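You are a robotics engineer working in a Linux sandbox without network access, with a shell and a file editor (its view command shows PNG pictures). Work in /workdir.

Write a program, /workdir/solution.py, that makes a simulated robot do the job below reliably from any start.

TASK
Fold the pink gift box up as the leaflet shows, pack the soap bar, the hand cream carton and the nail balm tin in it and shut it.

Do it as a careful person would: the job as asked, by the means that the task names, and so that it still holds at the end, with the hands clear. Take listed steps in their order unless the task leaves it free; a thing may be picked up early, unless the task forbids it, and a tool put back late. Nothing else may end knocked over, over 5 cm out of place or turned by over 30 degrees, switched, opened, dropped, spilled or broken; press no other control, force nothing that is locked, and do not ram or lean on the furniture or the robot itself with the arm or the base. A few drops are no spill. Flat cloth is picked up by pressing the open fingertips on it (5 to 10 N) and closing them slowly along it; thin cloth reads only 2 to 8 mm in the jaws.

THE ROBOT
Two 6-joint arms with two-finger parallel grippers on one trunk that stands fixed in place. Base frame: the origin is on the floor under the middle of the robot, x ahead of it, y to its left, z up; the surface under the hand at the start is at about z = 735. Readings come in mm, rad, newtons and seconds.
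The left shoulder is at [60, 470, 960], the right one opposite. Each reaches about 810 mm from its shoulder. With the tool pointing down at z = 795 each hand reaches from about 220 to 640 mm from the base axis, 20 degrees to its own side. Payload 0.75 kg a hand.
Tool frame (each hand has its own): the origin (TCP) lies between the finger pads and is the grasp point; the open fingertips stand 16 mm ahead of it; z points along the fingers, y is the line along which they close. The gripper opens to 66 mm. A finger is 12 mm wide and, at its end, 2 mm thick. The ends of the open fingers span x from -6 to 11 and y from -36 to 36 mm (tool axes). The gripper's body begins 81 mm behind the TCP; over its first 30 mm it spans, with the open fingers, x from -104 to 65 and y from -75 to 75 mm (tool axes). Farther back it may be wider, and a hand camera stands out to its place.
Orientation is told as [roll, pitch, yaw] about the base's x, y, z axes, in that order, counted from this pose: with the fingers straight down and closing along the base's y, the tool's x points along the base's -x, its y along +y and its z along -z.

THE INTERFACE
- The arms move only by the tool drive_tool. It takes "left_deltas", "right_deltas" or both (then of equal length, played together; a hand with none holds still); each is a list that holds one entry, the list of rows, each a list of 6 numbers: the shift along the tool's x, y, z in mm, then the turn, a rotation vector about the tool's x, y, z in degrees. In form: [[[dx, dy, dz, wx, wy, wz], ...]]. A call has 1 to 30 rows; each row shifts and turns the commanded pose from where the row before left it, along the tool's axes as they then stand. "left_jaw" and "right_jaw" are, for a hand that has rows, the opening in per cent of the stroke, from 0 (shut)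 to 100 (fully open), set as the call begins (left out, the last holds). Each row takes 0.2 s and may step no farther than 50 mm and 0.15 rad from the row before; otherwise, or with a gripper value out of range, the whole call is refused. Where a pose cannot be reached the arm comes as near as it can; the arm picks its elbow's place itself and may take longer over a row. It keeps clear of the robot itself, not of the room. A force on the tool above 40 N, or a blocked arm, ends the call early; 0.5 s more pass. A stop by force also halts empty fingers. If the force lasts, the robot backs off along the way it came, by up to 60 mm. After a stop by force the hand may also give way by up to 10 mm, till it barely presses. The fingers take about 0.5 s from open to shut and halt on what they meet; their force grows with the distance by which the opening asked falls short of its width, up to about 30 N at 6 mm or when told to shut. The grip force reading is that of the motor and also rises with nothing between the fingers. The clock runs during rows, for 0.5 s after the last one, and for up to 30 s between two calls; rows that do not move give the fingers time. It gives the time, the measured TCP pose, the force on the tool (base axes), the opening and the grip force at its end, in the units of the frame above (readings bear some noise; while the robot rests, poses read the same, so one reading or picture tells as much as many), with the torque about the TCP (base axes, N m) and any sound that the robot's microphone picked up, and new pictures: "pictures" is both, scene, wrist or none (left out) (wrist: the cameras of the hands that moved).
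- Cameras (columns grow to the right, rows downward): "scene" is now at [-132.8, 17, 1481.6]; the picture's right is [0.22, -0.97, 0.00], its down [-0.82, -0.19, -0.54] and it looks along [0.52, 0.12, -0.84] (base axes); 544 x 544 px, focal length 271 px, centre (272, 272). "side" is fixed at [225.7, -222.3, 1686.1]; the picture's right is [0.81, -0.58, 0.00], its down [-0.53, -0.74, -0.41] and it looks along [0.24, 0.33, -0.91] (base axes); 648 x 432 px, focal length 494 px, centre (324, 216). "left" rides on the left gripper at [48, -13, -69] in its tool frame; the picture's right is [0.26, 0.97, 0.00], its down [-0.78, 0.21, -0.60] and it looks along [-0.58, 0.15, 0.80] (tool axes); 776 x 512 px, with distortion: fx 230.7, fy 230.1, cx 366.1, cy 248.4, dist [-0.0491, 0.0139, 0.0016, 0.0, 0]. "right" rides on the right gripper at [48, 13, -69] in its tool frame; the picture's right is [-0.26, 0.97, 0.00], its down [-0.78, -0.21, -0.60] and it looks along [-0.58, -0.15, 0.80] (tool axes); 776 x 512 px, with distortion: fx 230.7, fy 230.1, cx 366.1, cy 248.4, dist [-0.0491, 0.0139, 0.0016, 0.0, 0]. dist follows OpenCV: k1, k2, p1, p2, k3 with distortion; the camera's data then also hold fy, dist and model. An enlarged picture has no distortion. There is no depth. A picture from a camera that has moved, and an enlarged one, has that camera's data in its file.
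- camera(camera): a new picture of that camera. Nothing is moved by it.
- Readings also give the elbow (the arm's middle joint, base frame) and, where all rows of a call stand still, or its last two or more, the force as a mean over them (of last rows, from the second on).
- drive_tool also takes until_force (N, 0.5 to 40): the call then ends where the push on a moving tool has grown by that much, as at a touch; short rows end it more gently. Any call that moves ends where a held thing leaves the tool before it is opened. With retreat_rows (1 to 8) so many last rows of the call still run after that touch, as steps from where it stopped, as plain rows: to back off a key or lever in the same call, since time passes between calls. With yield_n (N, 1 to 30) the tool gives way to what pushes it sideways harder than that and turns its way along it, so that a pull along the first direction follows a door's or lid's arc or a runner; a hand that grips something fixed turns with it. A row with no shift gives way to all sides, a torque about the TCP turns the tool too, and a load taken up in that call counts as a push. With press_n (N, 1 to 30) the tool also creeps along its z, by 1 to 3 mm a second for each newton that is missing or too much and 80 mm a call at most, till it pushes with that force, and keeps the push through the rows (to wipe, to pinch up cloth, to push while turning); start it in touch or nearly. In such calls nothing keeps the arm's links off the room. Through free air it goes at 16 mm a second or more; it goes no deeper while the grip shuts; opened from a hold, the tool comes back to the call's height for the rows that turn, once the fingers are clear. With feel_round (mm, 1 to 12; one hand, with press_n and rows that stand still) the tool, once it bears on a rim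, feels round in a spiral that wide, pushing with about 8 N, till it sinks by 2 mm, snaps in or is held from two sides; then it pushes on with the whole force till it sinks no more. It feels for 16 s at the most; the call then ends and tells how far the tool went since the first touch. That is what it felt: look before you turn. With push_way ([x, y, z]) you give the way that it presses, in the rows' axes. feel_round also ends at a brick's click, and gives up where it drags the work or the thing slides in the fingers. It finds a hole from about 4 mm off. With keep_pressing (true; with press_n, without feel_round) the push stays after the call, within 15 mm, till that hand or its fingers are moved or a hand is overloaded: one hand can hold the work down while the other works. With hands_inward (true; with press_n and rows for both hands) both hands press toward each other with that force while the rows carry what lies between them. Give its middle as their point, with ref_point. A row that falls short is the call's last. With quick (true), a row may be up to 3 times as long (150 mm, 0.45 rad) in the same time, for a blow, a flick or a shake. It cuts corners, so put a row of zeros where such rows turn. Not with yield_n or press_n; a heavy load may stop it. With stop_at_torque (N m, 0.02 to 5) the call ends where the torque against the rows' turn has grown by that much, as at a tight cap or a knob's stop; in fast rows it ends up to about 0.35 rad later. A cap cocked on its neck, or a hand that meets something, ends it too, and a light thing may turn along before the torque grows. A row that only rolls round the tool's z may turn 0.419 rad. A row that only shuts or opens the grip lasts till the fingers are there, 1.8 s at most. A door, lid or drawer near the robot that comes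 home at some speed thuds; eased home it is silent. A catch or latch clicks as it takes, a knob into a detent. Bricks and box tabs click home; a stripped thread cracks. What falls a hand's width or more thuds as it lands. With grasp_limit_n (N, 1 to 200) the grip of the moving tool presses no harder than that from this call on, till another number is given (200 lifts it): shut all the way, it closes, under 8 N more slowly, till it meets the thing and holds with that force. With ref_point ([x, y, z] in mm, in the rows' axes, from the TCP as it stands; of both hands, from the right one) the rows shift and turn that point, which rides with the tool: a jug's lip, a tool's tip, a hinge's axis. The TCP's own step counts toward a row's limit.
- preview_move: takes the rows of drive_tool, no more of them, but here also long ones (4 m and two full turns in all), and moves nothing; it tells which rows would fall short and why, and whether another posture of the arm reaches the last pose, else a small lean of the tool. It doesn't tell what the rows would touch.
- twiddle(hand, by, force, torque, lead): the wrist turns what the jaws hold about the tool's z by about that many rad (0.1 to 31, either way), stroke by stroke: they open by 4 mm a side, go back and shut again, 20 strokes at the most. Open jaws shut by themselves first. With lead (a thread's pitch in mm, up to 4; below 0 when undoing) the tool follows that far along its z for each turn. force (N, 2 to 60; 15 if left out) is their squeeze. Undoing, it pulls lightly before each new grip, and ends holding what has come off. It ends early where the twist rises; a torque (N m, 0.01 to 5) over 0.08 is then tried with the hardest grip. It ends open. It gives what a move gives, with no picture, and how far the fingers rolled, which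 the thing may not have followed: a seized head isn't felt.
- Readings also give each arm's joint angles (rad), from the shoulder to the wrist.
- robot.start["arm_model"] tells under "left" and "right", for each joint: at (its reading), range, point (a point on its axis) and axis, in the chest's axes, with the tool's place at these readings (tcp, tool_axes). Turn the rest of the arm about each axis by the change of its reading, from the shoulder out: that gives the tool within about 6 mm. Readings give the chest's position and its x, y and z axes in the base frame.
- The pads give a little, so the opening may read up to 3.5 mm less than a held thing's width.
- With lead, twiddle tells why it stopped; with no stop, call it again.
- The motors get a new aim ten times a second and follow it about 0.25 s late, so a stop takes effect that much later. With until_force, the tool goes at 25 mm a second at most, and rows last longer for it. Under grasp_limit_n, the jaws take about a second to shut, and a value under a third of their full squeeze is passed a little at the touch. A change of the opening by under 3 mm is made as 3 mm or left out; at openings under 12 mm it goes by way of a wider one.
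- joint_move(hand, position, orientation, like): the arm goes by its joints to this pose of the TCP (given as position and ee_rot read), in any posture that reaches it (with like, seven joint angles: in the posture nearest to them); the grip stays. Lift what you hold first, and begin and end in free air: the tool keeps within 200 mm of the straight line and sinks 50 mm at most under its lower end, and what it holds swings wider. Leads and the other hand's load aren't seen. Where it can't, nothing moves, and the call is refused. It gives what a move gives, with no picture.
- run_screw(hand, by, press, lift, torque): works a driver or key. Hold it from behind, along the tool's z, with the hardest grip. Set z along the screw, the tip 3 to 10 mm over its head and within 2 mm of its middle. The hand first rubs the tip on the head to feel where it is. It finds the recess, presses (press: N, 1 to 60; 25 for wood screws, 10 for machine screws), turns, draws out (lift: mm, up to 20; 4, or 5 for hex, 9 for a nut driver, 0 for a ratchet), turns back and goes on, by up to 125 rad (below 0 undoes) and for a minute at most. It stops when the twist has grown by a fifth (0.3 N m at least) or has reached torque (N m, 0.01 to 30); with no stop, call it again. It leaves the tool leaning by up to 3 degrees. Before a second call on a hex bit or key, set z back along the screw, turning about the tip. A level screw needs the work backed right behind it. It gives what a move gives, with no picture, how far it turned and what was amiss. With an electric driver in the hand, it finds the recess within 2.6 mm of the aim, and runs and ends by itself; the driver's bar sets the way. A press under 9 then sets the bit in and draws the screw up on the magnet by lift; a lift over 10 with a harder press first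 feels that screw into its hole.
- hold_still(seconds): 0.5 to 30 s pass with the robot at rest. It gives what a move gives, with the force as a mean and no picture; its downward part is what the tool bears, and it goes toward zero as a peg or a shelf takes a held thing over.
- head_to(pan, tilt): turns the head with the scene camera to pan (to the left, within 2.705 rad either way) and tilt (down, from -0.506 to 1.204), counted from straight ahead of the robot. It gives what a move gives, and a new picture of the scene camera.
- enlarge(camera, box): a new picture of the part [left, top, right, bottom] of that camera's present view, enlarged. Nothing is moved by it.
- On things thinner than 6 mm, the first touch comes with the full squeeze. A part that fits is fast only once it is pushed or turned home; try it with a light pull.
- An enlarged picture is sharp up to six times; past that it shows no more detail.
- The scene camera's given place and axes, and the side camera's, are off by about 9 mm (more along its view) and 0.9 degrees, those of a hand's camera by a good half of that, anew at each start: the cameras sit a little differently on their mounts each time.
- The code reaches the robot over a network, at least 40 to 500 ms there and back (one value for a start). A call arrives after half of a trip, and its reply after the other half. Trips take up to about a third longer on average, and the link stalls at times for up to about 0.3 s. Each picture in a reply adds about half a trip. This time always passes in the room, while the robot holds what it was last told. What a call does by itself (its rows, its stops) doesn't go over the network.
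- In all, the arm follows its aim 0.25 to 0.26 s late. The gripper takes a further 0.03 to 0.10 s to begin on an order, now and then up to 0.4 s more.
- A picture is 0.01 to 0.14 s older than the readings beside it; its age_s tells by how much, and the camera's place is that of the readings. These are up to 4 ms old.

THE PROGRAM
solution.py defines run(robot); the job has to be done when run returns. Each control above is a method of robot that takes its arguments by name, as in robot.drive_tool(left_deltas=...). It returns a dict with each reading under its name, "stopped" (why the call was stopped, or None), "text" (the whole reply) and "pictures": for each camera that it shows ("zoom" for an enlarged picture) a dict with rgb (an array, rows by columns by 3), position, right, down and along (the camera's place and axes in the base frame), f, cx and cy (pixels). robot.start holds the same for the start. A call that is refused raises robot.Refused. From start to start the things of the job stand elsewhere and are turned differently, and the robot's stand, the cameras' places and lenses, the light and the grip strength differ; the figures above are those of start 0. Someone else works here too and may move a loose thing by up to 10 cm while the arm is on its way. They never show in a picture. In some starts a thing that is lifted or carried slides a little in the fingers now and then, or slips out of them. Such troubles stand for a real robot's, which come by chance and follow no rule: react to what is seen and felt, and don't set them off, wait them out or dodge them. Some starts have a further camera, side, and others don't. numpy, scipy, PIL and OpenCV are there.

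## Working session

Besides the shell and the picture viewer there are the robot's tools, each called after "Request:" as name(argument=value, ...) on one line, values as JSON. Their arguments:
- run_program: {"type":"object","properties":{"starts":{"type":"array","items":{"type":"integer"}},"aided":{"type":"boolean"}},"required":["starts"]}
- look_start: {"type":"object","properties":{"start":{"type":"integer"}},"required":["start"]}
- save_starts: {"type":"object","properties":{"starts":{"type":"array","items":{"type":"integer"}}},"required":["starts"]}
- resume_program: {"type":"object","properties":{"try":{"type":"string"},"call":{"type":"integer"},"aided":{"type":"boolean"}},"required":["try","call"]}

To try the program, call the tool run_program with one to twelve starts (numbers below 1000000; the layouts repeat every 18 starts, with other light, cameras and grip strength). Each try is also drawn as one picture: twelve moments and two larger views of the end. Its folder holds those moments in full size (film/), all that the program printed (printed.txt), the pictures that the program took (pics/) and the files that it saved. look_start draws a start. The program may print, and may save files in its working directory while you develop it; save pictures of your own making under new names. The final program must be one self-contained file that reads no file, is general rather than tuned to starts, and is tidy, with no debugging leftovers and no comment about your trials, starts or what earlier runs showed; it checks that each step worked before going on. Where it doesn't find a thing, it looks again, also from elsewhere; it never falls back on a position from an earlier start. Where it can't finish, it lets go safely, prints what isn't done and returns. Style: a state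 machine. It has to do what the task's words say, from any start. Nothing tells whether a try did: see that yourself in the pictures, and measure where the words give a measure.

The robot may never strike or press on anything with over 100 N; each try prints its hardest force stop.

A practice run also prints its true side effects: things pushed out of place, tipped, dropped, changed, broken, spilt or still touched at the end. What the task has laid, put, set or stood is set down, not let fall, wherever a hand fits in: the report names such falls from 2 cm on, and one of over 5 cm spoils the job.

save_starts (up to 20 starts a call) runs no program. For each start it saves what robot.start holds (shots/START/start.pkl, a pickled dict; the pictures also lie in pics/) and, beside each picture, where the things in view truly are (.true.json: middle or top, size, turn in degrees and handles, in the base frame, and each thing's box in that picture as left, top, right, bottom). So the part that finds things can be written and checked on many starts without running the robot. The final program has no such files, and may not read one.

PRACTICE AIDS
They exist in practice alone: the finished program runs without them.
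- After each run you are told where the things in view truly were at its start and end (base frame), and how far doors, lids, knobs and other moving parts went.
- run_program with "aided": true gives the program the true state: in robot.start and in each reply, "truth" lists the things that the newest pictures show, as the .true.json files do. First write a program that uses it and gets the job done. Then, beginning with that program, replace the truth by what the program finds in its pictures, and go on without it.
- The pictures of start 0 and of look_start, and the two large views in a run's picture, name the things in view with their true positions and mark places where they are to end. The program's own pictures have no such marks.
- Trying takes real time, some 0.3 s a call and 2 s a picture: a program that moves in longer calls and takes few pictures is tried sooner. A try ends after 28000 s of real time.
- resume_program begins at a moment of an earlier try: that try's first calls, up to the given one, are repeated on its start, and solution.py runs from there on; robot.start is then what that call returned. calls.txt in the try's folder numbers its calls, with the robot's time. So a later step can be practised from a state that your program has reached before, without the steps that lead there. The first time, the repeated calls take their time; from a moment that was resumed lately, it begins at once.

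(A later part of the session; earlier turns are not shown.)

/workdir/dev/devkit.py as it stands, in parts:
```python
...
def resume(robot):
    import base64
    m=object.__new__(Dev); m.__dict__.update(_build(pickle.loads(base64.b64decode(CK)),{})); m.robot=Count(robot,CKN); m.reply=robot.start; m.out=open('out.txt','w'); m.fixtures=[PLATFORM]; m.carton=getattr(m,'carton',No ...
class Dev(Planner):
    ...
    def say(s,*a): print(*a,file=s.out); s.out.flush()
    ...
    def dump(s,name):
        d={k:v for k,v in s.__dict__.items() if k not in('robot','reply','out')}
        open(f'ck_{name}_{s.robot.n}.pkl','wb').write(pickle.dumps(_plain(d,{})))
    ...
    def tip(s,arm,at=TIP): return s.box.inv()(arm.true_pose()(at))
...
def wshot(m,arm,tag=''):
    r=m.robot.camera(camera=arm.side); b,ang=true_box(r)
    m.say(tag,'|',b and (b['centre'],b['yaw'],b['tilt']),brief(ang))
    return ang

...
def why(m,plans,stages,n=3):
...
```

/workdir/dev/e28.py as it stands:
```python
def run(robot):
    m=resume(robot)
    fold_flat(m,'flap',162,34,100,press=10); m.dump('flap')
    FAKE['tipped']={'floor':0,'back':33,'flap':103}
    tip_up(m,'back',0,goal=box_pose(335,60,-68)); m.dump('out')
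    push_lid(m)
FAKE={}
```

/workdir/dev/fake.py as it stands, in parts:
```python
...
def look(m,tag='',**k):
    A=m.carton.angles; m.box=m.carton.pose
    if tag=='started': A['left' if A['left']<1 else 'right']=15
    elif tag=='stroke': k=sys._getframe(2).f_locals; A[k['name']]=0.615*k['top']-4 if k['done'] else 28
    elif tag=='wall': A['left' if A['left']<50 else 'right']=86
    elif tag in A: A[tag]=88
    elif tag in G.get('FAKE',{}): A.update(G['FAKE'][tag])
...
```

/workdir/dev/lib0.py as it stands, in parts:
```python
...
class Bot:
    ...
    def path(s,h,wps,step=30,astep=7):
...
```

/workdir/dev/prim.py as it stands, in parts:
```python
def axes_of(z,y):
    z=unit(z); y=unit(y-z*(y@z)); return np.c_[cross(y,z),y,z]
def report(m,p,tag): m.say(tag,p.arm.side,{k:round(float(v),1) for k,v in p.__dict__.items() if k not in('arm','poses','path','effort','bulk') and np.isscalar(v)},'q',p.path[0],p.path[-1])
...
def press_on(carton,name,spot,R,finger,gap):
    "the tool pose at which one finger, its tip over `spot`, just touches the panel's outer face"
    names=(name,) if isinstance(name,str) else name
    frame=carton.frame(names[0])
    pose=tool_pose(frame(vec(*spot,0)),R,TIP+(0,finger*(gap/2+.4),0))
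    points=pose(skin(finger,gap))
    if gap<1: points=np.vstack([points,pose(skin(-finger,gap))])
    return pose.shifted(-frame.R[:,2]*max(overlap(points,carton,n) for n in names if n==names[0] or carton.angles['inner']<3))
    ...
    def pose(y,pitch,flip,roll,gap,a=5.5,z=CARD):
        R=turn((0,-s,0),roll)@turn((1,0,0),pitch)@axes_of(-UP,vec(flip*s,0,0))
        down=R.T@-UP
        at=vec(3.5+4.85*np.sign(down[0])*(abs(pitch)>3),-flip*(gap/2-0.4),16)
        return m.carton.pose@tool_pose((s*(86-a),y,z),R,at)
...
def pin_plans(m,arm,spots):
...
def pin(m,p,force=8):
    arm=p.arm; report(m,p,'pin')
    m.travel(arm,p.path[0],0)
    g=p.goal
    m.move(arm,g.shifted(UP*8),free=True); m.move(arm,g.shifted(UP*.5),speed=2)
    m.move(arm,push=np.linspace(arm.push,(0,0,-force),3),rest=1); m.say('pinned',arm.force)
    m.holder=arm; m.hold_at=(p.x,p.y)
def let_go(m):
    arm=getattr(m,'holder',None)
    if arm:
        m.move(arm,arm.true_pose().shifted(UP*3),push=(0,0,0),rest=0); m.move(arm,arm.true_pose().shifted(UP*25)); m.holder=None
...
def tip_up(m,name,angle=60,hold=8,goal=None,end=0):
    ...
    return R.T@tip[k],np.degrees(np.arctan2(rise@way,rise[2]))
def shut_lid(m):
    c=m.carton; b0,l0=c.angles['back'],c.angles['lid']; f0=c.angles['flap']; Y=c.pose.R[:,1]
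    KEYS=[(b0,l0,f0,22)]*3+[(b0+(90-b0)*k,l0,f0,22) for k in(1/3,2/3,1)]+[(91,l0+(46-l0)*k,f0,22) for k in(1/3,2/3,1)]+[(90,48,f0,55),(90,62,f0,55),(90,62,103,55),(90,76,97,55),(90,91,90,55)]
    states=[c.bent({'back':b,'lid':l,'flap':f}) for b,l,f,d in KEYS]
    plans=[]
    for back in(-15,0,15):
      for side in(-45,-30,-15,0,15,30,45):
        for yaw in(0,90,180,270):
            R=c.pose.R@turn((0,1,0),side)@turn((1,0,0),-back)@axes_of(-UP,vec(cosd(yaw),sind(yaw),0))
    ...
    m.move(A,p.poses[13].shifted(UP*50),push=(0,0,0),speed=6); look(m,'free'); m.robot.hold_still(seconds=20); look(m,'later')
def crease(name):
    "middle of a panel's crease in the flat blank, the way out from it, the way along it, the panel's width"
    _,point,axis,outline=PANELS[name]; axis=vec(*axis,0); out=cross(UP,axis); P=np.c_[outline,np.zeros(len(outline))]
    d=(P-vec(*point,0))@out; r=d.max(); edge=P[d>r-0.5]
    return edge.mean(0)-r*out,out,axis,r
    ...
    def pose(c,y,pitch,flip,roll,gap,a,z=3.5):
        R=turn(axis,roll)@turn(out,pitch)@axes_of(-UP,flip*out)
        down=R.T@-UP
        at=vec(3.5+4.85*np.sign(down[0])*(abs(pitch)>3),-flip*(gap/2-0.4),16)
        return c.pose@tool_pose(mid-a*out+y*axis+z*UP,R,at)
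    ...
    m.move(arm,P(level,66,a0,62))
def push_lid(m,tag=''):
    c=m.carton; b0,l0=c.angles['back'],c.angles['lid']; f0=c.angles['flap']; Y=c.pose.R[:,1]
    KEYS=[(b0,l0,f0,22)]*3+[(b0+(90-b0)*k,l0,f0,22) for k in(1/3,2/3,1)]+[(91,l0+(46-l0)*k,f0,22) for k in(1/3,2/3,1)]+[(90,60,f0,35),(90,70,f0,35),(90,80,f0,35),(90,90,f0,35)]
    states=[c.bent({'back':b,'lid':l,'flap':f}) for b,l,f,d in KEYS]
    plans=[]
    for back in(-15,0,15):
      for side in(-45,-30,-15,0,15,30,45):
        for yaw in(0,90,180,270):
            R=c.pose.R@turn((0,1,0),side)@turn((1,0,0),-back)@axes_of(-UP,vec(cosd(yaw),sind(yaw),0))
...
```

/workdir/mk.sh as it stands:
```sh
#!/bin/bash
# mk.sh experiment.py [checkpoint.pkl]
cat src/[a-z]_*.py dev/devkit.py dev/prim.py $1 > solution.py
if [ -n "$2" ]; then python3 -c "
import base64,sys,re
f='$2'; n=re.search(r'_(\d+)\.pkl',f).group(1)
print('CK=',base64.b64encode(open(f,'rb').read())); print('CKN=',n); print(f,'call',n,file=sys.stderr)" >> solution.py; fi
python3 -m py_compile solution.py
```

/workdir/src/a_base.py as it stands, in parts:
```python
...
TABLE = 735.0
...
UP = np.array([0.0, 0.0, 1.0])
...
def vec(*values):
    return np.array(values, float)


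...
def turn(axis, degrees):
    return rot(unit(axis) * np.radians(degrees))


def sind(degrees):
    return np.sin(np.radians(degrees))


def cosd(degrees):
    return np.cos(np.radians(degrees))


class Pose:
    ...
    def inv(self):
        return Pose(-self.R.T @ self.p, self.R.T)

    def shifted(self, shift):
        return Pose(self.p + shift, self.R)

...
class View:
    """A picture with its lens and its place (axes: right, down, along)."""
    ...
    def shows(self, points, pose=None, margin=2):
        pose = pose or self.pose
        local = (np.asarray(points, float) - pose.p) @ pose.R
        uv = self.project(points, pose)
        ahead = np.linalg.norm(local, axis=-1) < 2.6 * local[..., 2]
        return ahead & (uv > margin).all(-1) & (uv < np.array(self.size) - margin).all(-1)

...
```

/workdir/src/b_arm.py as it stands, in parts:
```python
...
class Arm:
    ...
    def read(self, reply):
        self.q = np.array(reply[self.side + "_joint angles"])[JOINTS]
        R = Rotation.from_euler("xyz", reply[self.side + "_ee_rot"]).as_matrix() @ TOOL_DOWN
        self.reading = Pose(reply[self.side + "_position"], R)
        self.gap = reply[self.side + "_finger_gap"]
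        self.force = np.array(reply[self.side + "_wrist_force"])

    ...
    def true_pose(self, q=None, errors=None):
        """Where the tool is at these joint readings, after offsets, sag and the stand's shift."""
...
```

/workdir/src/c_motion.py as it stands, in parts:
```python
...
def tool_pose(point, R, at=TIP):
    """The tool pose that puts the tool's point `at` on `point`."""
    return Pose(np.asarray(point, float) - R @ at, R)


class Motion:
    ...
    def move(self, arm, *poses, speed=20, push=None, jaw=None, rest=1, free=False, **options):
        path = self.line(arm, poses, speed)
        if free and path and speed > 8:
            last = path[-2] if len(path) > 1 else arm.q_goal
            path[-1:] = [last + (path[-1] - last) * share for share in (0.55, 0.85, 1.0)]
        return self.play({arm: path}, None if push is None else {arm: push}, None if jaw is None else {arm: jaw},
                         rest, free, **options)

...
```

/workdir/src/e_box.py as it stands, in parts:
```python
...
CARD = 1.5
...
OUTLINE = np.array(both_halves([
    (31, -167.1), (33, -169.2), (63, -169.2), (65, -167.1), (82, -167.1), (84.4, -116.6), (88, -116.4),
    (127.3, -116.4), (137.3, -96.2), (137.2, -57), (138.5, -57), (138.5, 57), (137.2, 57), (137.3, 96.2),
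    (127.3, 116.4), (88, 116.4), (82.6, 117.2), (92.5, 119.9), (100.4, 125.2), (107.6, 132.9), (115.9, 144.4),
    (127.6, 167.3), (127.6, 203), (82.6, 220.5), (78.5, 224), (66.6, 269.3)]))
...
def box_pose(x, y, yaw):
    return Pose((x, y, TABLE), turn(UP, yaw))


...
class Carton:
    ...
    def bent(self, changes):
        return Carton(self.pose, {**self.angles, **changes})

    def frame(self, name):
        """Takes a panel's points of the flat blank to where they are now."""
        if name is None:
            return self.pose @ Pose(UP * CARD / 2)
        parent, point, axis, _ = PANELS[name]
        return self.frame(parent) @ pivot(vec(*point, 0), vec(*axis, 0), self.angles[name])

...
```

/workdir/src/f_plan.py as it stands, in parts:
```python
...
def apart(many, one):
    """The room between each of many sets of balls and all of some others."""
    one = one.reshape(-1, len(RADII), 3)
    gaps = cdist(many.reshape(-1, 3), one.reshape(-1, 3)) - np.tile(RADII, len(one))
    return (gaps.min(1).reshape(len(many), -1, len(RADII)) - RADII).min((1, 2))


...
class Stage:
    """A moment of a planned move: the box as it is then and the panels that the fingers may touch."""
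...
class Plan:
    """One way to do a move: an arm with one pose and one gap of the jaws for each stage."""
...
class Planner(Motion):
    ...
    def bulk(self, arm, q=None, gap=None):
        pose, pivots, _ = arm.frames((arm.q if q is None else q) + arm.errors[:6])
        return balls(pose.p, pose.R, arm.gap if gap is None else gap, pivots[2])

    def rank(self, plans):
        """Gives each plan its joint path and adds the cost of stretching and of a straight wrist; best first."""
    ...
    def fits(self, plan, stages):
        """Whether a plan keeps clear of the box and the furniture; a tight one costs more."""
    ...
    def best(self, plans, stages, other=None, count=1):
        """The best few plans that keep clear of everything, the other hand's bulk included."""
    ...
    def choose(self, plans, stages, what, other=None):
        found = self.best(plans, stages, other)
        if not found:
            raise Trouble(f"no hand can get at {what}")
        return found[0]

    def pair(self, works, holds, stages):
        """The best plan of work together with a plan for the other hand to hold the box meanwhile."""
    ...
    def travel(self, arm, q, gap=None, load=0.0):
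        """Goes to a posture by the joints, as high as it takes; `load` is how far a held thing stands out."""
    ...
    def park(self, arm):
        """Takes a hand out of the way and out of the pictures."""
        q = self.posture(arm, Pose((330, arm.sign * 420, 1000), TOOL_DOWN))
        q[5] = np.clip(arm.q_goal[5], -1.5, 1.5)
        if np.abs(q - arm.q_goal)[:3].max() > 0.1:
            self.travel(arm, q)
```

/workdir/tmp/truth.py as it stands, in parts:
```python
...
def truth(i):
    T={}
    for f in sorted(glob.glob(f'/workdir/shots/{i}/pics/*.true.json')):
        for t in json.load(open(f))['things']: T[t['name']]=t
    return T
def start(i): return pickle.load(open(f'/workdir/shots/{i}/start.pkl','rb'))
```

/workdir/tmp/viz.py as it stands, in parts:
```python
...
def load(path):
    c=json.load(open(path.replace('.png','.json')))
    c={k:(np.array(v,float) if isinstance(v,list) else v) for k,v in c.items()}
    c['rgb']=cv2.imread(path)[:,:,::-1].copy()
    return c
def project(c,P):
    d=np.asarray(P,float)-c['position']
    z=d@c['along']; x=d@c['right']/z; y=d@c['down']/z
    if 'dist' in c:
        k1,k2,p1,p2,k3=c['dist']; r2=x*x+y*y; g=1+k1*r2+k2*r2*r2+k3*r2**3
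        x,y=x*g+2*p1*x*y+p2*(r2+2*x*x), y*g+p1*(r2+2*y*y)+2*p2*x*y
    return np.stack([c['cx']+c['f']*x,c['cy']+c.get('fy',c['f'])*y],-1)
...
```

```bash
cd /workdir && python3 - <<'E'
s=open('dev/prim.py').read()
s=s[:s.index("def push_lid")]
i,j=s.index("def shut_lid"),s.index("def crease(")
s=s[:i]+s[j:]
s+='''def fork(lean,flip,way):
    "box-frame axes of a hand with its jaws along x, pointing along `way` (+1, -1 in y) by lean; the tips' foremost edge; the flank's overhang"
    R=turn((1,0,0),way*lean)@axes_of(-UP,vec(flip,0,0))
    camera=way*R[1,0]>0
    return R,vec(8.33 if camera else -1.37,0,16),(13.5 if camera else 20.5)-lean
def shut_lid(m,S=50,GAP=60,HOLD=57):
    c=m.carton; b0,l0=c.angles['back'],c.angles['lid']; f0=c.angles['flap']; Y=c.pose.R[:,1]
    KEYS=[(b0,l0,f0)]*3+[(b0+(90-b0)*k,l0,f0) for k in(1/3,2/3,1)]+[(91,l0+(HOLD+3-l0)*k,f0) for k in(1/4,2/4,3/4,1)]+[(90,HOLD+3,105),(90,77,100),(90,92,90)]
    states=[c.bent({'back':b,'lid':l,'flap':f}) for b,l,f in KEYS]
    plans=[]
    for lean in(0,10,20,30,40):
        for flip in(1,-1):
            R,at,flare=fork(lean,flip,-1); R=c.pose.R@R; poses=[]
            for (b,l,f),st in zip(KEYS,states):
                tilt=b+l-90; d=np.interp(tilt,(-50,-10),(25,112.5-S))
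                if tilt<flare: poses.append(tool_pose(st.frame('lid')(vec(0,224,-CARD/2))+d*c.pose.R@vec(0,sind(flare),-cosd(flare)),R,at))
                else: poses.append(press_on(st,'lid',(flip*GAP/2,111.5+S),R,1,GAP))
            poses[1]=poses[1].shifted(Y*(14-min(0,25*sind(flare)))); poses[0]=poses[1].shifted(UP*50)
            for x in(-20,0,20):
                plans+=[Plan(arm,[p.shifted(c.pose.R[:,0]*x) for p in poses],GAP,(x/20)**2+((lean-25)/25)**2,x=x,lean=lean,flip=flip) for arm in m.arms.values()]
    stages=[Stage(st,('lid','flap','left wing','right wing')) for st in states]
    works=[p for arm in m.arms.values() for p in m.best([p for p in plans if p.arm is arm],stages,count=30)]
    if not works: why(m,plans,stages)
    tucks=[]
    half=c.bent({'back':90,'lid':HOLD})
    way=[c.pose.inv()(half.bent({'flap':f}).frame('flap')(vec(0,269.3,-CARD/2))) for f in np.linspace(f0,105,5)]
    way[-1][1]=-48
    way=[way[0]+(0,-14,40),way[0]+(0,-14,0)]+way
    for lean in(10,18,26,34,42):
        for flip in(1,-1):
            R,at,flare=fork(lean,flip,1); low=9.7*sind(lean); poses=[]
            for w in way:
                d=np.clip(w[2]-58.5-low,0,20)
                poses.append(c.pose@tool_pose(w-d*vec(0,np.tan(np.radians(flare))*(w[1]<-49),1),R,at))
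            for x in(-20,0,20):
                tucks+=[Plan(arm,[p.shifted(c.pose.R[:,0]*x) for p in poses],GAP,(x/20)**2+((flare+3)/15)**2,x=x,lean=lean,flip=flip,flare=flare) for arm in m.arms.values()]
    tstage=[Stage(states[10],('flap','front','rim','inner','left front ear','right front ear'))]*len(way)
    full={id(w):w.bulk for w in works}
    for w in works: w.bulk=w.bulk[9:12]
    cost,p,t=m.pair(works,m.rank(tucks),tstage)
    if p is None:
        for w in works: report(m,w,'work')
        why(m,tucks,tstage); m.say([apart(np.array([h.bulk[-1] for h in m.rank(tucks) if h.arm is not w.arm and m.fits(h,tstage)]),w.bulk).max() for w in works])
    report(m,p,'push'); report(m,t,'tuck'); m.say('apart',apart(t.bulk[None],p.bulk))
    A,B=p.arm,t.arm
    moving=Stage(states[9]); moving.everything=moving.shunned=np.vstack([s.everything for s in stages[5:8]])
    h=m.choose(pin_plans(m,B,[(x,-38,0,'side') for x in(-86,86)]),[stages[0],moving],'hold',full[id(p)][:10])
    let_go(m); m.park(A); pin(m,h,12)
    def log(arm,t): m.say(t,m.tip(A),c.pose.R.T@A.force,m.tip(B),c.pose.R.T@B.force,m.reply.get('heard')); wshot(m,arm)
    m.travel(A,p.path[0],GAP)
    m.move(A,p.poses[1],speed=12,free=True); m.move(A,*p.poses[2:6],speed=9); log(B,'upright')
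    m.move(A,*p.poses[6:8],speed=5); log(B,'30'); m.move(A,*p.poses[8:10],speed=3); log(B,'57')
    m.move(B,B.true_pose().shifted(UP*4),push=(0,0,0),rest=0); m.move(B,B.true_pose().shifted(40*np.sign(h.x)*c.pose.R[:,0]+10*UP)); m.holder=None
    log(B,'alone'); m.carton=states[9]
    m.travel(B,t.path[0],GAP); m.move(B,t.poses[1],speed=8,free=True); log(B,'ready')
    m.move(B,*t.poses[2:5],speed=4); log(B,'half'); m.move(B,*t.poses[5:],speed=3); log(B,'in')
    m.move(A,p.poses[11],speed=2); log(B,'74')
    m.move(B,t.poses[-1].shifted(c.pose.R@vec(0,-45,20)),speed=8); log(B,'off')
    m.move(A,p.poses[12],speed=2); log(B,'shut'); m.move(A,push=np.linspace(A.push,(0,0,-8),3)); log(B,'pressed')
    m.robot.hold_still(seconds=10)
    for k in(6,20,70): m.move(A,p.poses[12].shifted(UP*k),push=(0,0,0),speed=3); log(B,'up %d'%k)
    look(m,'free'); m.robot.hold_still(seconds=20); look(m,'later')
'''
open('dev/prim.py','w').write(s)
open('dev/e28.py','w').write('''def run(robot):
    m=resume(robot)
    FAKE['tipped']={'floor':0,'back':33}
    tip_up(m,'back',0,goal=box_pose(335,60,-68)); m.dump('out')
    shut_lid(m)
FAKE={}
''')
E
./mk.sh dev/e28.py runs/037_start5/ck_flap_435.pkl && python3 dev/fake.py 5 | cut -c1-200 | head -24
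```

```text
tip up left {'cost': 0.6, 'room': 27.0, 'pitch': -10.0, 'flip': 1.0, 's': -1.0, 'y': 0.0} q [ 0.3  0.4  2.   0.6  1.3 -2.6] [ 0.5  0.7  1.4  0.6  1.5 -2.4]
clamped 0 0
work left {'cost': 4.9, 'room': 9.4, 'x': -20.0, 'lean': 0.0, 'flip': 1.0} q [ 0.6  0.9  0.8  0.   1.5 -2.2] [ 0.9  0.6  1.5  0.   1.  -1.8]
work left {'cost': 6.5, 'room': 9.4, 'x': 0.0, 'lean': 0.0, 'flip': 1.0} q [ 0.6  1.   0.6  0.   1.6 -2.1] [ 0.9  0.7  1.4  0.   1.1 -1.8]
why: ranked 60 of 60
   left {'cost': 1.2, 'x': 20.0, 'lean': 10.0, 'flip': 1.0, 'flare': 3.5} q [ 1.2  0.6  1.3 -0.1  1.2 -1.4] [ 1.2  0.7  1.4 -0.2  1.1 -1.5]
    table,fix,forefix,finger,body,fore [133.9   9.6  27.   12.2  27.7 133.8] [4 1 0 6 6 6]
   right {'cost': 1.2, 'x': 20.0, 'lean': 10.0, 'flip': 1.0, 'flare': 3.5} q [ 1.3  0.6  1.4 -0.2  1.  -2.1] [ 1.2  0.7  1.3 -0.2  1.  -2.2]
    table,fix,forefix,finger,body,fore [133.9   9.6  27.   12.2  27.7 133.8] [4 1 0 6 6 6]
   left {'cost': 1.0, 'x': 20.0, 'lean': 18.0, 'flip': 1.0, 'flare': -4.5} q [ 1.3  0.6  1.3 -0.3  1.3 -1.3] [ 1.2  0.7  1.4 -0.3  1.1 -1.3]
    table,fix,forefix,finger,body,fore [115.4   3.8  27.   25.5  31.9 139. ] [4 1 0 6 6 6]
[np.float64(-41.18962005555228), np.float64(-46.91610750898314)]

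runs/037_start5/ck_flap_435.pkl call 435
Traceback (most recent call last):
  File "/workdir/dev/fake.py", line 25, in <module>
    try: G['run'](Fake(int(sys.argv[1])))
         ~~~~~~~~^^^^^^^^^^^^^^^^^^^^^^^^
  File "/workdir/solution.py", line 1473, in run
    shut_lid(m)
    ~~~~~~~~^^^
  File "/workdir/solution.py", line 1450, in shut_lid
    report(m,p,'push'); report(m,t,'tuck'); m.say('apart',apart(t.bulk[None],p.bulk))
    ~~~~~~^^^^^^^^^^^^
  File "/workdir/solution.py", line 947, in report
    def report(m,p,tag): m.say(tag,p.arm.side,{k:round(float(v),1) for k,v in p.__dict__.items() if k not in('arm','poses','path','effort','bulk') and np.isscalar(v)},'q',p.path[0],p.path[-1])
                                   ^^^^^
AttributeError: 'NoneType' object has no attribute 'arm'
```

```bash
cd /workdir && python3 - <<'E'
s=open('dev/prim.py').read()
s=s.replace('''    for lean in(0,10,20,30,40):
        for flip in(1,-1):
            R,at,flare=fork(lean,flip,-1); R=c.pose.R@R; poses=[]
            for (b,l,f),st in zip(KEYS,states):
                tilt=b+l-90; d=np.interp(tilt,(-50,-10),(25,112.5-S))
''','''    for first,lean in[(a,b) for a in(-15,0,15) for b in(10,20,30,40)]:
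        for flip in(1,-1):
            poses=[]
            for (b,l,f),st in zip(KEYS,states):
                tilt=b+l-90; d=np.interp(tilt,(-50,-10),(25,112.5-S))
                R,at,flare=fork(np.interp(tilt,(-50,10),(first,lean)),flip,-1); R=c.pose.R@R
''').replace("poses[1]=poses[1].shifted(Y*(14-min(0,25*sind(flare)))); poses[0]=poses[1].shifted(UP*50)","poses[1]=poses[1].shifted(Y*(14+max(0,45*np.tan(np.radians(fork(first,flip,-1)[2]))))); poses[0]=poses[1].shifted(UP*50)")
s=s.replace("(x/20)**2+((lean-25)/25)**2,x=x,lean=lean,flip=flip)","(x/20)**2+((lean-25)/25)**2+((first-15)/30)**2,x=x,first=first,lean=lean,flip=flip)")
open('dev/prim.py','w').write(s)
E
./mk.sh dev/e28.py runs/037_start5/ck_flap_435.pkl && python3 dev/fake.py 5 | cut -c1-200 | head -24
```

```text
tip up left {'cost': 0.6, 'room': 27.0, 'pitch': -10.0, 'flip': 1.0, 's': -1.0, 'y': 0.0} q [ 0.3  0.4  2.   0.6  1.3 -2.6] [ 0.5  0.7  1.4  0.6  1.5 -2.4]
clamped 0 0
push left {'cost': 4.4, 'room': 11.5, 'x': -20.0, 'first': -15.0, 'lean': 40.0, 'flip': 1.0} q [ 0.6  0.8  0.9 -0.2  1.3 -2.1] [ 0.7  0.9  1.2  0.6  1.5 -2.3]
tuck right {'cost': 3.2, 'room': 3.8, 'x': 20.0, 'lean': 18.0, 'flip': 1.0, 'flare': -4.5} q [ 1.3  0.5  1.5 -0.4  0.9 -2. ] [ 1.3  0.7  1.4 -0.4  0.8 -2. ]
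apart [25.7]
pin right {'cost': 1.7, 'room': 6.5, 'x': 86.0, 'y': -38.0, 'lean': 38.0, 'az': 180.0, 'yaw': 135.0} q [0.8 0.6 1.7 0.8 0.8 0.8] [0.8 0.6 1.7 0.9 0.7 0.7]
pinned [ 2.3  0.7 -0.4]
upright [-20.4  64.4 102.7] [ 1.4  1.  -1.8] [ 74.2 -39.2  53. ] [ 0.2  2.4 -0.4] None
30 [-20.4  34.8  96.8] [ 1.4  1.  -1.8] [ 74.2 -39.2  53. ] [ 0.2  2.4 -0.4] None
57 [-20.4  15.7  78.4] [ 1.4  1.  -1.8] [ 74.2 -39.2  53. ] [ 0.2  2.4 -0.4] None
alone [-20.4  15.7  78.4] [ 1.4  1.  -1.8] [114.2 -39.2  67. ] [ 0.2  2.4 -0.4] None
ready [-20.4  15.7  78.4] [ 1.4  1.  -1.8] [ 20.  -92.2  71.9] [ 0.2  2.4 -0.4] None
half [-20.4  15.7  78.4] [ 1.4  1.  -1.8] [ 20.  -67.7  60. ] [ 0.2  2.4 -0.4] None
in [-20.4  15.7  78.4] [ 1.4  1.  -1.8] [ 20.  -52.6  60. ] [ 0.2  2.4 -0.4] None
74 [-20.4  11.4  66.9] [ 1.4  1.  -1.8] [ 20.  -52.6  60. ] [ 0.2  2.4 -0.4] None
off [-20.4  11.4  66.9] [ 1.4  1.  -1.8] [ 20.  -97.6  80. ] [ 0.2  2.4 -0.4] None
shut [-20.4   9.4  55. ] [ 1.4  1.  -1.8] [ 20.  -97.6  80. ] [ 0.2  2.4 -0.4] None
pressed [-20.4   9.4  55. ] [ 1.4  1.  -1.8] [ 20.  -97.6  80. ] [ 0.2  2.4 -0.4] None
up 6 [-20.4   9.4  61. ] [ 1.4  1.  -1.8] [ 20.  -97.6  80. ] [ 0.2  2.4 -0.4] None
up 20 [-20.4   9.4  75. ] [ 1.4  1.  -1.8] [ 20.  -97.6  80. ] [ 0.2  2.4 -0.4] None
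up 70 [-20.4   9.4 125. ] [ 1.4  1.  -1.8] [ 20.  -97.6  80. ] [ 0.2  2.4 -0.4] None

runs/037_start5/ck_flap_435.pkl call 435
```

Request:
resume_program(try="037_start5", call=435, aided=true)

```text
start 5: the program ran to its end; ended at 1104 s after 52 calls; force stops 0; side effects: none; picture: runs/040_start5/film.png
truly, at the start (base frame, mm): pink gift box middle [344.0, 34.0, 736.0], turned -71.0 degrees; soap bar middle [568.0, -235.0, 749.0], turned 152.0 degrees; pink gift box inside top [345.0, 34.0, 737.0], turned -71.0 degrees; hand cream carton middle [470.0, -223.0, 749.0], turned -126.0 degrees; nail balm tin middle [517.0, -309.0, 748.0], turned 146.0 degrees; gift goods tray middle [513.0, -252.0, 739.0], turned 146.0 degrees; pink gift box back wall middle [425.0, 62.0, 736.0], turned to -0.0 degrees (shut 90.0, open 0.0); pink gift box front wall middle [263.0, 6.0, 736.0], turned to -0.0 degrees (shut 90.0, open 0.0); pink gift box left side middle [307.0, 140.0, 736.0], turned to -0.0 degrees (shut 90.0, open 0.0); pink gift box wall top middle [236.0, -4.0, 736.0], turned to -0.0 degrees (shut 90.0, open 0.0); pink gift box left back ear middle [387.0, 167.0, 736.0], turned to 0.0 degrees (shut 90.0, open 0.0); pink gift box right side middle [380.0, -72.0, 736.0], turned to -0.0 degrees (shut 90.0, open 0.0); pink gift box left front ear middle [225.0, 111.0, 736.0], turned to -0.0 degrees (shut 90.0, open 0.0); pink gift box right back ear middle [460.0, -44.0, 736.0], turned to 0.0 degrees (shut 90.0, open 0.0); pink gift box inner wall middle [209.0, -13.0, 736.0], turned to -0.0 degrees (shut 90.0, open 0.0); pink gift box right front ear middle [298.0, -100.0, 736.0], turned to -0.0 degrees (shut 90.0, open 0.0)
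truly, at the end (base frame, mm): pink gift box middle [330.0, 62.0, 736.0], turned -67.0 degrees; soap bar middle [568.0, -235.0, 749.0], turned 152.0 degrees; pink gift box inside top [331.0, 62.0, 737.0], turned -67.0 degrees; hand cream carton middle [470.0, -223.0, 749.0], turned -126.0 degrees; nail balm tin middle [517.0, -309.0, 748.0], turned 146.0 degrees; pink gift box wall top middle [277.0, 40.0, 788.0], turned to 87.2 degrees (shut 90.0, open 0.0); pink gift box front wall middle [275.0, 39.0, 762.0], turned to 89.5 degrees (shut 90.0, open 0.0); pink gift box inner wall middle [279.0, 41.0, 763.0], turned to 92.0 degrees (shut 90.0, open 0.0); pink gift box lid flap middle [282.0, 42.0, 760.0], turned to 87.0 degrees (shut 90.0, open 0.0); pink gift box lid middle [333.0, 63.0, 785.0], turned to 93.1 degrees (shut 90.0, open 0.0); pink gift box back wall middle [385.0, 85.0, 762.0], turned to 89.9 degrees (shut 90.0, open 0.0); pink gift box left back ear middle [360.0, 138.0, 762.0], turned to 89.6 degrees (shut 90.0, open 0.0); pink gift box left lid wing middle [300.0, 137.0, 766.0], turned to 93.4 degrees (shut 90.0, open 0.0); pink gift box left side middle [297.0, 141.0, 762.0], turned to 89.4 degrees (shut 90.0, open 0.0); pink gift box right lid wing middle [362.0, -13.0, 766.0], turned to 93.7 degrees (shut 90.0, open 0.0); pink gift box right side middle [363.0, -18.0, 762.0], turned to 89.4 degrees (shut 90.0, open 0.0)
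truly, parts that move: pink gift box back wall turns from 90 (shut) to 0 (open) degrees: -0 at the start, -0 to 90.5 on the way, 89.9 at the end; pink gift box front wall turns from 90 (shut) to 0 (open) degrees: -0 at the start, -0 to 89.9 on the way, 89.5 at the end; pink gift box left side turns from 90 (shut) to 0 (open) degrees: -0 at the start, -0 to 89.4 on the way, 89.4 at the end; pink gift box wall top turns from 90 (shut) to 0 (open) degrees: -0 at the start, -0 to 87.2 on the way, 87.2 at the end; pink gift box left back ear turns from 90 (shut) to 0 (open) degrees: 0 at the start, 0 to 90.1 on the way, 89.6 at the end; pink gift box right side turns from 90 (shut) to 0 (open) degrees: -0 at the start, -0 to 89.4 on the way, 89.4 at the end; pink gift box left front ear turns from 90 (shut) to 0 (open) degrees: -0 at the start, -0 to -0 on the way, -0 at the end; pink gift box right back ear turns from 90 (shut) to 0 (open) degrees: 0 at the start, 0 to 90.1 on the way, 89.6 at the end
```

```bash
cd /workdir; cut -c1-200 runs/040_start5/out.txt | sed -E 's/(fro|rim|inn|lef|rig|lfe|rfe|lbe|rbe)=(8[6-9]|9[0-2]) ?//g' | sed -n '/^push/,$p'; cat runs/040_start5/printed.txt | cut -c1-200
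```

```text
push left {'cost': 4.2, 'room': 11.6, 'x': -20.0, 'first': -15.0, 'lean': 40.0, 'flip': 1.0} q [ 0.6  0.8  1.  -0.2  1.3 -2.1] [ 0.7  0.9  1.3  0.7  1.5 -2.3]
tuck right {'cost': 3.2, 'room': 3.9, 'x': 20.0, 'lean': 18.0, 'flip': 1.0, 'flare': -4.5} q [ 1.3  0.5  1.5 -0.4  0.9 -2. ] [ 1.3  0.7  1.4 -0.4  0.8 -2. ]
apart [25.7]
pin right {'cost': 1.7, 'room': 7.5, 'x': 86.0, 'y': -38.0, 'lean': 48.0, 'az': 180.0, 'yaw': 90.0} q [0.8 0.6 1.7 1.1 0.8 1.2] [0.8 0.7 1.7 1.2 0.8 1.1]
pinned [ 0.2 -0.6 14.5]
upright [-22.1  69.  104. ] [-0.3  1.2  0.8] [ 75.2 -40.6  52.3] [ 0.8 -0.7 14.3] None
 | ([333.0, 62.0, 736.0], -67.0, 0) bac=86 lid=6 fla=62 lw=93 rw=94
30 [-23.1  41.4 100.1] [ 2.7  4.5 -1. ] [ 75.2 -40.6  52.3] [ 1.2 -0.5 14.8] None
 | ([332.0, 62.0, 736.0], -67.0, 0) bac=90 lid=25 fla=62 lw=93 rw=94
57 [-21.   20.9  82.2] [-0.   0.4  4.5] [ 75.2 -40.6  52.3] [ 1.1 -0.9 14.8] None
 | ([332.0, 62.0, 736.0], -67.0, 0) bac=90 lid=55 fla=62 lw=93 rw=99
alone [-20.6  18.6  80.5] [-0.7  0.5  2. ] [114.3 -40.6  67.6] [-0.8  3.1 -1.8] None
 | ([332.0, 62.0, 736.0], -67.0, 0) bac=90 lid=58 fla=62 lw=93 rw=94
ready [-20.8  18.5  79.9] [1.  0.6 2.9] [ 23.4 -94.2  68. ] [ 0.7 -0.9  1.7] None
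 | ([331.0, 61.0, 736.0], -67.0, 0) bac=90 lid=58 fla=62 lw=93 rw=94
half [-20.8  18.5  79.9] [0.6 1.3 2.8] [ 18.4 -70.2  59.2] [ 1.7 -2.1  0.7] None
 | ([331.0, 62.0, 736.0], -67.0, 0) bac=90 lid=58 fla=80 lw=93 rw=94
in [-20.8  20.   80.2] [-1.   2.3  9.8] [ 18.9 -58.9  55.1] [ 3.7 -5.2 -1.9] None
 | ([331.0, 62.0, 736.0], -67.0, 0) bac=89 lid=58 fla=96 lw=93 rw=94
74 [-20.   16.6  70.8] [0.3 1.5 1.6] [ 18.1 -56.9  56.3] [ 1.6 -3.2  1.1] None
 | ([332.0, 62.0, 736.0], -67.0, 0) bac=90 lid=73 fla=103 lw=93 rw=94
off [-19.6  15.2  70. ] [0.8 0.  1.5] [ 20.4 -97.4  81.7] [-3.   1.7 -1.7] None
 | ([331.0, 61.0, 736.0], -67.0, 0) bac=90 lid=73 fla=100 lw=93 rw=94
shut [-19.4  13.   58.8] [0.6 1.6 2.6] [ 20.7 -97.6  81.7] [-1.6  2.5 -2.3] None
 | ([331.0, 61.0, 736.0], -67.0, 0) bac=90 lid=90 fla=91 lw=93 rw=94
pressed [-20.2  12.3  55.6] [1.6 0.4 8.8] [ 20.7 -97.6  81.7] [-2.3  1.7 -1.5] None
 | ([331.0, 61.0, 736.0], -67.0, 0) bac=90 lid=93 fla=88 lw=93 rw=94
up 6 [-20.7  10.7  63.5] [ 2.3  1.2 -1. ] [ 20.7 -97.6  81.7] [-2.4  1.8 -1.1] None
 | ([330.0, 62.0, 736.0], -67.0, 0) bac=90 lid=93 fla=87 lw=93 rw=94
up 20 [-20.1  11.7  77.5] [ 0.   0.1 -1.8] [ 20.7 -97.6  81.7] [-0.4  1.1 -2.7] None
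 | ([330.0, 62.0, 736.0], -67.0, 0) bac=90 lid=93 fla=87 lw=93 rw=94
up 70 [-22.   10.5 128.9] [ 0.4  0.1 -1.5] [ 20.7 -97.6  81.7] [-1.3  1.9 -1.8] None
 | ([330.0, 62.0, 736.0], -67.0, 0) bac=90 lid=93 fla=87 lw=93 rw=94
free | moved [-1.9 -4.1] 0.6 tilt 0 bac=90 lid=93 fla=87 lw=93 rw=94
later | moved [0. 0.] 0.0 tilt 0 bac=90 lid=93 fla=87 lw=93 rw=94
```

```bash
cd /workdir && cat tmp/truth.py tmp/viz.py tmp/lay2.py; ls shots; python3 tmp/lay2.py
```

```text
import json,glob,pickle,numpy as np
def truth(i):
    T={}
    for f in sorted(glob.glob(f'/workdir/shots/{i}/pics/*.true.json')):
        for t in json.load(open(f))['things']: T[t['name']]=t
    return T
def start(i): return pickle.load(open(f'/workdir/shots/{i}/start.pkl','rb'))
import cv2,json,numpy as np
def load(path):
    c=json.load(open(path.replace('.png','.json')))
    c={k:(np.array(v,float) if isinstance(v,list) else v) for k,v in c.items()}
    c['rgb']=cv2.imread(path)[:,:,::-1].copy()
    return c
def project(c,P):
    d=np.asarray(P,float)-c['position']
    z=d@c['along']; x=d@c['right']/z; y=d@c['down']/z
    if 'dist' in c:
        k1,k2,p1,p2,k3=c['dist']; r2=x*x+y*y; g=1+k1*r2+k2*r2*r2+k3*r2**3
        x,y=x*g+2*p1*x*y+p2*(r2+2*x*x), y*g+p1*(r2+2*y*y)+2*p2*x*y
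    return np.stack([c['cx']+c['f']*x,c['cy']+c.get('fy',c['f'])*y],-1)
def rect(c,centre,yaw,xr,yr,s,z=737):
    a=np.radians(yaw)
    X,Y=np.meshgrid(np.arange(xr[0],xr[1],1/s),np.arange(yr[1],yr[0],-1/s))
    P=np.stack([centre[0]+X*np.cos(a)-Y*np.sin(a),centre[1]+X*np.sin(a)+Y*np.cos(a),np.full_like(X,z)],-1)
    uv=project(c,P).astype(np.float32)-0.5
    return cv2.remap(c['rgb'],uv[...,0],uv[...,1],cv2.INTER_LINEAR)[:,:,::-1].copy()
import sys; sys.path.insert(0,'tmp')
from truth import *
from viz import *
import numpy as np
P=np.load('tmp/poses.npy')
ims=[]
for i in range(18):
    c=load(f'shots/{i}/pics/000_scene.png')
    im=rect(c,(450,50),-90,(-560,560),(-380,520),0.34,735)
    x,y,a=P[i][:3]; R=np.array([[np.cos(a),-np.sin(a)],[np.sin(a),np.cos(a)]])
    f=lambda p:(R@p+(x,y))[0].round()
    cv2.putText(im,f'{i} {f((-86,-59.5)):.0f} {f((86,-59.5)):.0f}',(5,16),0,0.5,(255,0,0),2); ims.append(im)
ims+=[ims[0]*0]*2
cv2.imwrite('tmp/a.png',np.vstack([np.hstack(ims[i:i+5]) for i in range(0,20,5)]))
0
1
10
11
12
13
14
15
16
17
2
3
4
5
6
7
8
9
```

View /workdir/tmp/a.png

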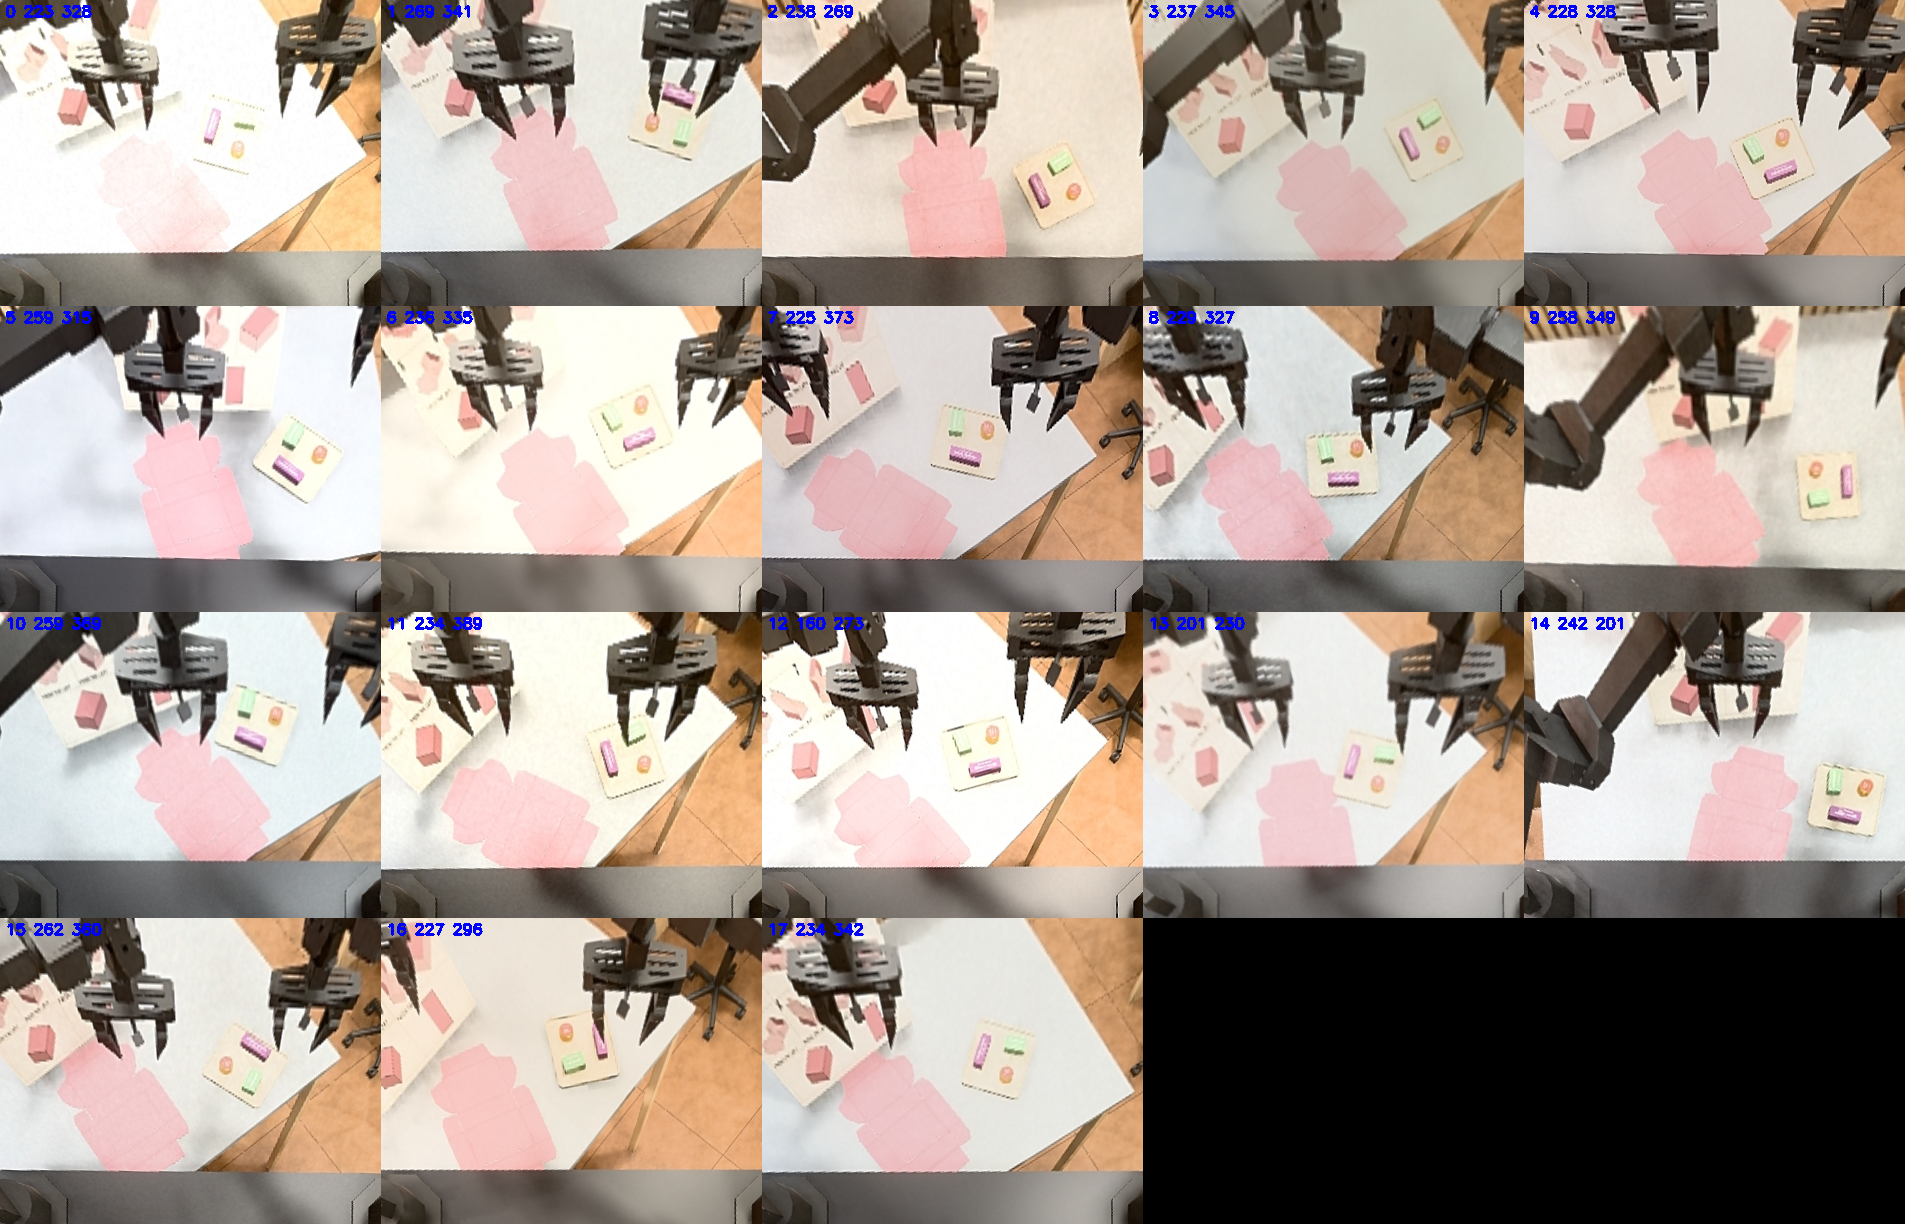

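```bash
cd /workdir && cat > src/g_scene.py <<'E'


# ---------------------------------------------------------------- the table from above

CELL = 4.0
GRID = np.stack(np.meshgrid(np.arange(-100, 1000, CELL), np.arange(-750, 800, CELL), indexing="ij"), -1)


def from_above(view, image, height=0.0):
    """An image laid out on the table's grid, and where the view shows the table unhidden by the robot."""
    points = np.dstack([GRID, np.full(GRID.shape[:2], TABLE + height)])
    uv = (view.project(points) - 0.5).astype(np.float32)
    light = cv2.remap(view.light, uv, None, cv2.INTER_LINEAR)
    seen = view.shows(points) & (GRID[..., 0] > 240)
    seen &= cv2.erode(light, np.ones((3, 3))) > 0.45 * np.percentile(light[seen], 75)
    return cv2.remap(image, uv, None, cv2.INTER_LINEAR), seen


def stamp(polygon, yaw, size):
    """A polygon, turned about its origin, as a square patch of grid cells."""
    patch = np.zeros((size, size), np.uint8)
    corners = (polygon @ turn(UP, yaw)[:2, :2].T / CELL + size // 2)[:, ::-1]
    cv2.fillPoly(patch, [np.round(corners * 16).astype(np.int32)], 1, shift=4)
    return patch


def find_blank(view):
    """The flat blank's rough pose, and how well its shape stands out in pink."""
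    pink, seen = from_above(view, view.pink)
    pink = pink - np.median(pink[seen])
    level = max(0.02, np.sort(pink[seen])[-int(30000 / CELL ** 2):][0])
    votes = (np.clip(2 * pink / level - 1, -1, 1) * seen).astype(np.float32)
    best = (-np.inf, None)
    for yaw in range(-180, 180, 2):
        inside = stamp(OUTLINE, yaw, 161)
        shape = 2.0 * inside - cv2.dilate(inside, np.ones((13, 13)))
        score = cv2.filter2D(votes, -1, shape.astype(np.float32), borderType=cv2.BORDER_CONSTANT) / np.abs(shape).sum()
        if score.max() > best[0]:
            best = (score.max(), box_pose(*GRID[np.unravel_index(score.argmax(), score.shape)], yaw))
    return best[1], best[0]
E
cat > tmp/env.py <<'E'
import sys,glob; sys.path.insert(0,'/workdir/tmp')
from truth import *
from viz import load,rect
for f in sorted(glob.glob('/workdir/src/[a-z]_*.py')): exec(compile(open(f).read(),f,'exec'))
np.set_printoptions(suppress=True,linewidth=200,precision=1)
POSES=np.load('/workdir/tmp/poses.npy')
def tpose(i): p=POSES[i%18]; return box_pose(p[0],p[1],np.degrees(p[2]))
def xyy(p): return np.r_[p.p[:2],np.degrees(np.arctan2(p.R[1,0],p.R[0,0]))]
def tile(ims,cols,path='/workdir/tmp/a.png'):
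    ims=list(ims); ims+=[ims[0]*0]*(-len(ims)%cols)
    cv2.imwrite(path,np.vstack([np.hstack(ims[i:i+cols]) for i in range(0,len(ims),cols)]))
E
cat > tmp/t1.py <<'E'
from env import *
import time
for i in range(18):
    s=start(i); v=View(s['pictures']['scene']); t=time.time(); p,q=find_blank(v)
    print(i,xyy(p)-xyy(tpose(i)),round(q,2),round(time.time()-t,1),s['head pan, tilt'],v.pose.p, v.focal, list(s['pictures']))
E
python3 tmp/t1.py; python3 -c "
import sys; sys.path.insert(0,'tmp')
from truth import *
for i in range(18):
    T=truth(i); t=T['gift goods tray']; a=np.radians(t['yaw']); R=np.array([[np.cos(a),np.sin(a)],[-np.sin(a),np.cos(a)]])
    print(i,t['centre'],t['yaw'],[((R@(np.array(T[n]['centre'][:2])-t['centre'][:2])).round().tolist(),(T[n]['yaw']-t['yaw'])%360) for n in('soap bar','hand cream carton','nail balm tin')])
print(T['soap bar'],t)"
```

```text
0 [-2.7 12.3  0.3] 0.25 1.2 [0.225, 1.005] [-132.8   17.  1481.6] [270.8 270.8] ['scene', 'right', 'left', 'side']
1 [ 24.7 -12.5  -0.8] 0.69 1.3 [-0.225, 0.799] [-119.7  -19.9 1498.7] [218.1 218.1] ['scene', 'right', 'left', 'side']
2 [ 8.4 18.6  1.6] 0.63 1.2 [-0.058, 0.85] [-120.5   -5.  1494.2] [207.8 207.8] ['scene', 'right', 'left', 'side']
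3 [-25.3 -17.3  -0.7] 0.64 1.2 [-0.168, 1.005] [-131.9  -12.7 1481.6] [212.7 212.7] ['scene', 'right', 'left', 'side']
4 [ 5.8 -8.9  0.4] 0.66 1.5 [-0.031, 1.021] [-132.    -2.4 1480.4] [259. 259.] ['scene', 'right', 'left', 'side']
5 [12.3  0.8 -1.1] 0.66 1.2 [-0.04, 0.956] [-127.4   -3.3 1485.4] [245.6 245.6] ['scene', 'right', 'left', 'side']
6 [ 18.2 -16.4  -1.1] 0.66 1.2 [0.154, 1.086] [-137.8   10.7 1475.7] [213.8 213.8] ['scene', 'right', 'left', 'side']
7 [ 6.5  4.9 -1.4] 0.59 1.2 [0.204, 0.897] [-125.    16.9 1490.3] [253.3 253.3] ['scene', 'right', 'left', 'side']
8 [ 1.4 -4.9 -0.7] 0.65 1.3 [0.351, 0.81] [-123.4   30.5 1497.7] [207.6 207.6] ['scene', 'right', 'left', 'side']
9 [-26.2   1.4  -0. ] 0.64 1.2 [-0.07, 1.049] [-134.2   -5.1 1478.4] [206.7 206.7] ['scene', 'right', 'left', 'side']
10 [20.2 16.6  0.3] 0.69 1.3 [-0.23, 1.002] [-132.6  -17.5 1481.8] [258.4 258.4] ['scene', 'right', 'left', 'side']
11 [-1.3 19.7 -0.1] 0.62 1.3 [-0.079, 1.061] [-135.3   -5.6 1477.4] [230.4 230.4] ['scene', 'right', 'left', 'side']
12 [-1.4  0.3  0.7] 0.44 1.3 [0.274, 1.04] [-136.2   20.  1479. ] [260.4 260.4] ['scene', 'right', 'left', 'side']
13 [ -6.2 -22.6   0.5] 0.54 1.4 [0.353, 1.068] [-139.9   24.7 1477.1] [212.4 212.4] ['scene', 'right', 'left', 'side']
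14 [ 24.3 -17.2  -0.2] 0.61 1.3 [-0.318, 1.086] [-140.5  -21.8 1475.7] [240.2 240.2] ['scene', 'right', 'left', 'side']
15 [ 8.2 -9.9 -0.9] 0.71 1.2 [-0.038, 0.756] [-115.1   -3.6 1502.8] [220.5 220.5] ['scene', 'right', 'left', 'side']
16 [11.9 10.7  0.3] 0.68 1.2 [0.169, 1.019] [-132.9   12.7 1480.6] [278.7 278.7] ['scene', 'right', 'left', 'side']
17 [ 1.3 -0.4  1.1] 0.65 1.2 [0.12, 0.806] [-118.5   10.8 1498.1] [208.5 208.5] ['scene', 'right', 'left', 'side']Traceback (most recent call last):
  File "<string>", line 5, in <module>
    T=truth(i); t=T['gift goods tray']; a=np.radians(t['yaw']); R=np.array([[np.cos(a),np.sin(a)],[-np.sin(a),np.cos(a)]])
                  ~^^^^^^^^^^^^^^^^^^^
KeyError: 'gift goods tray'
```

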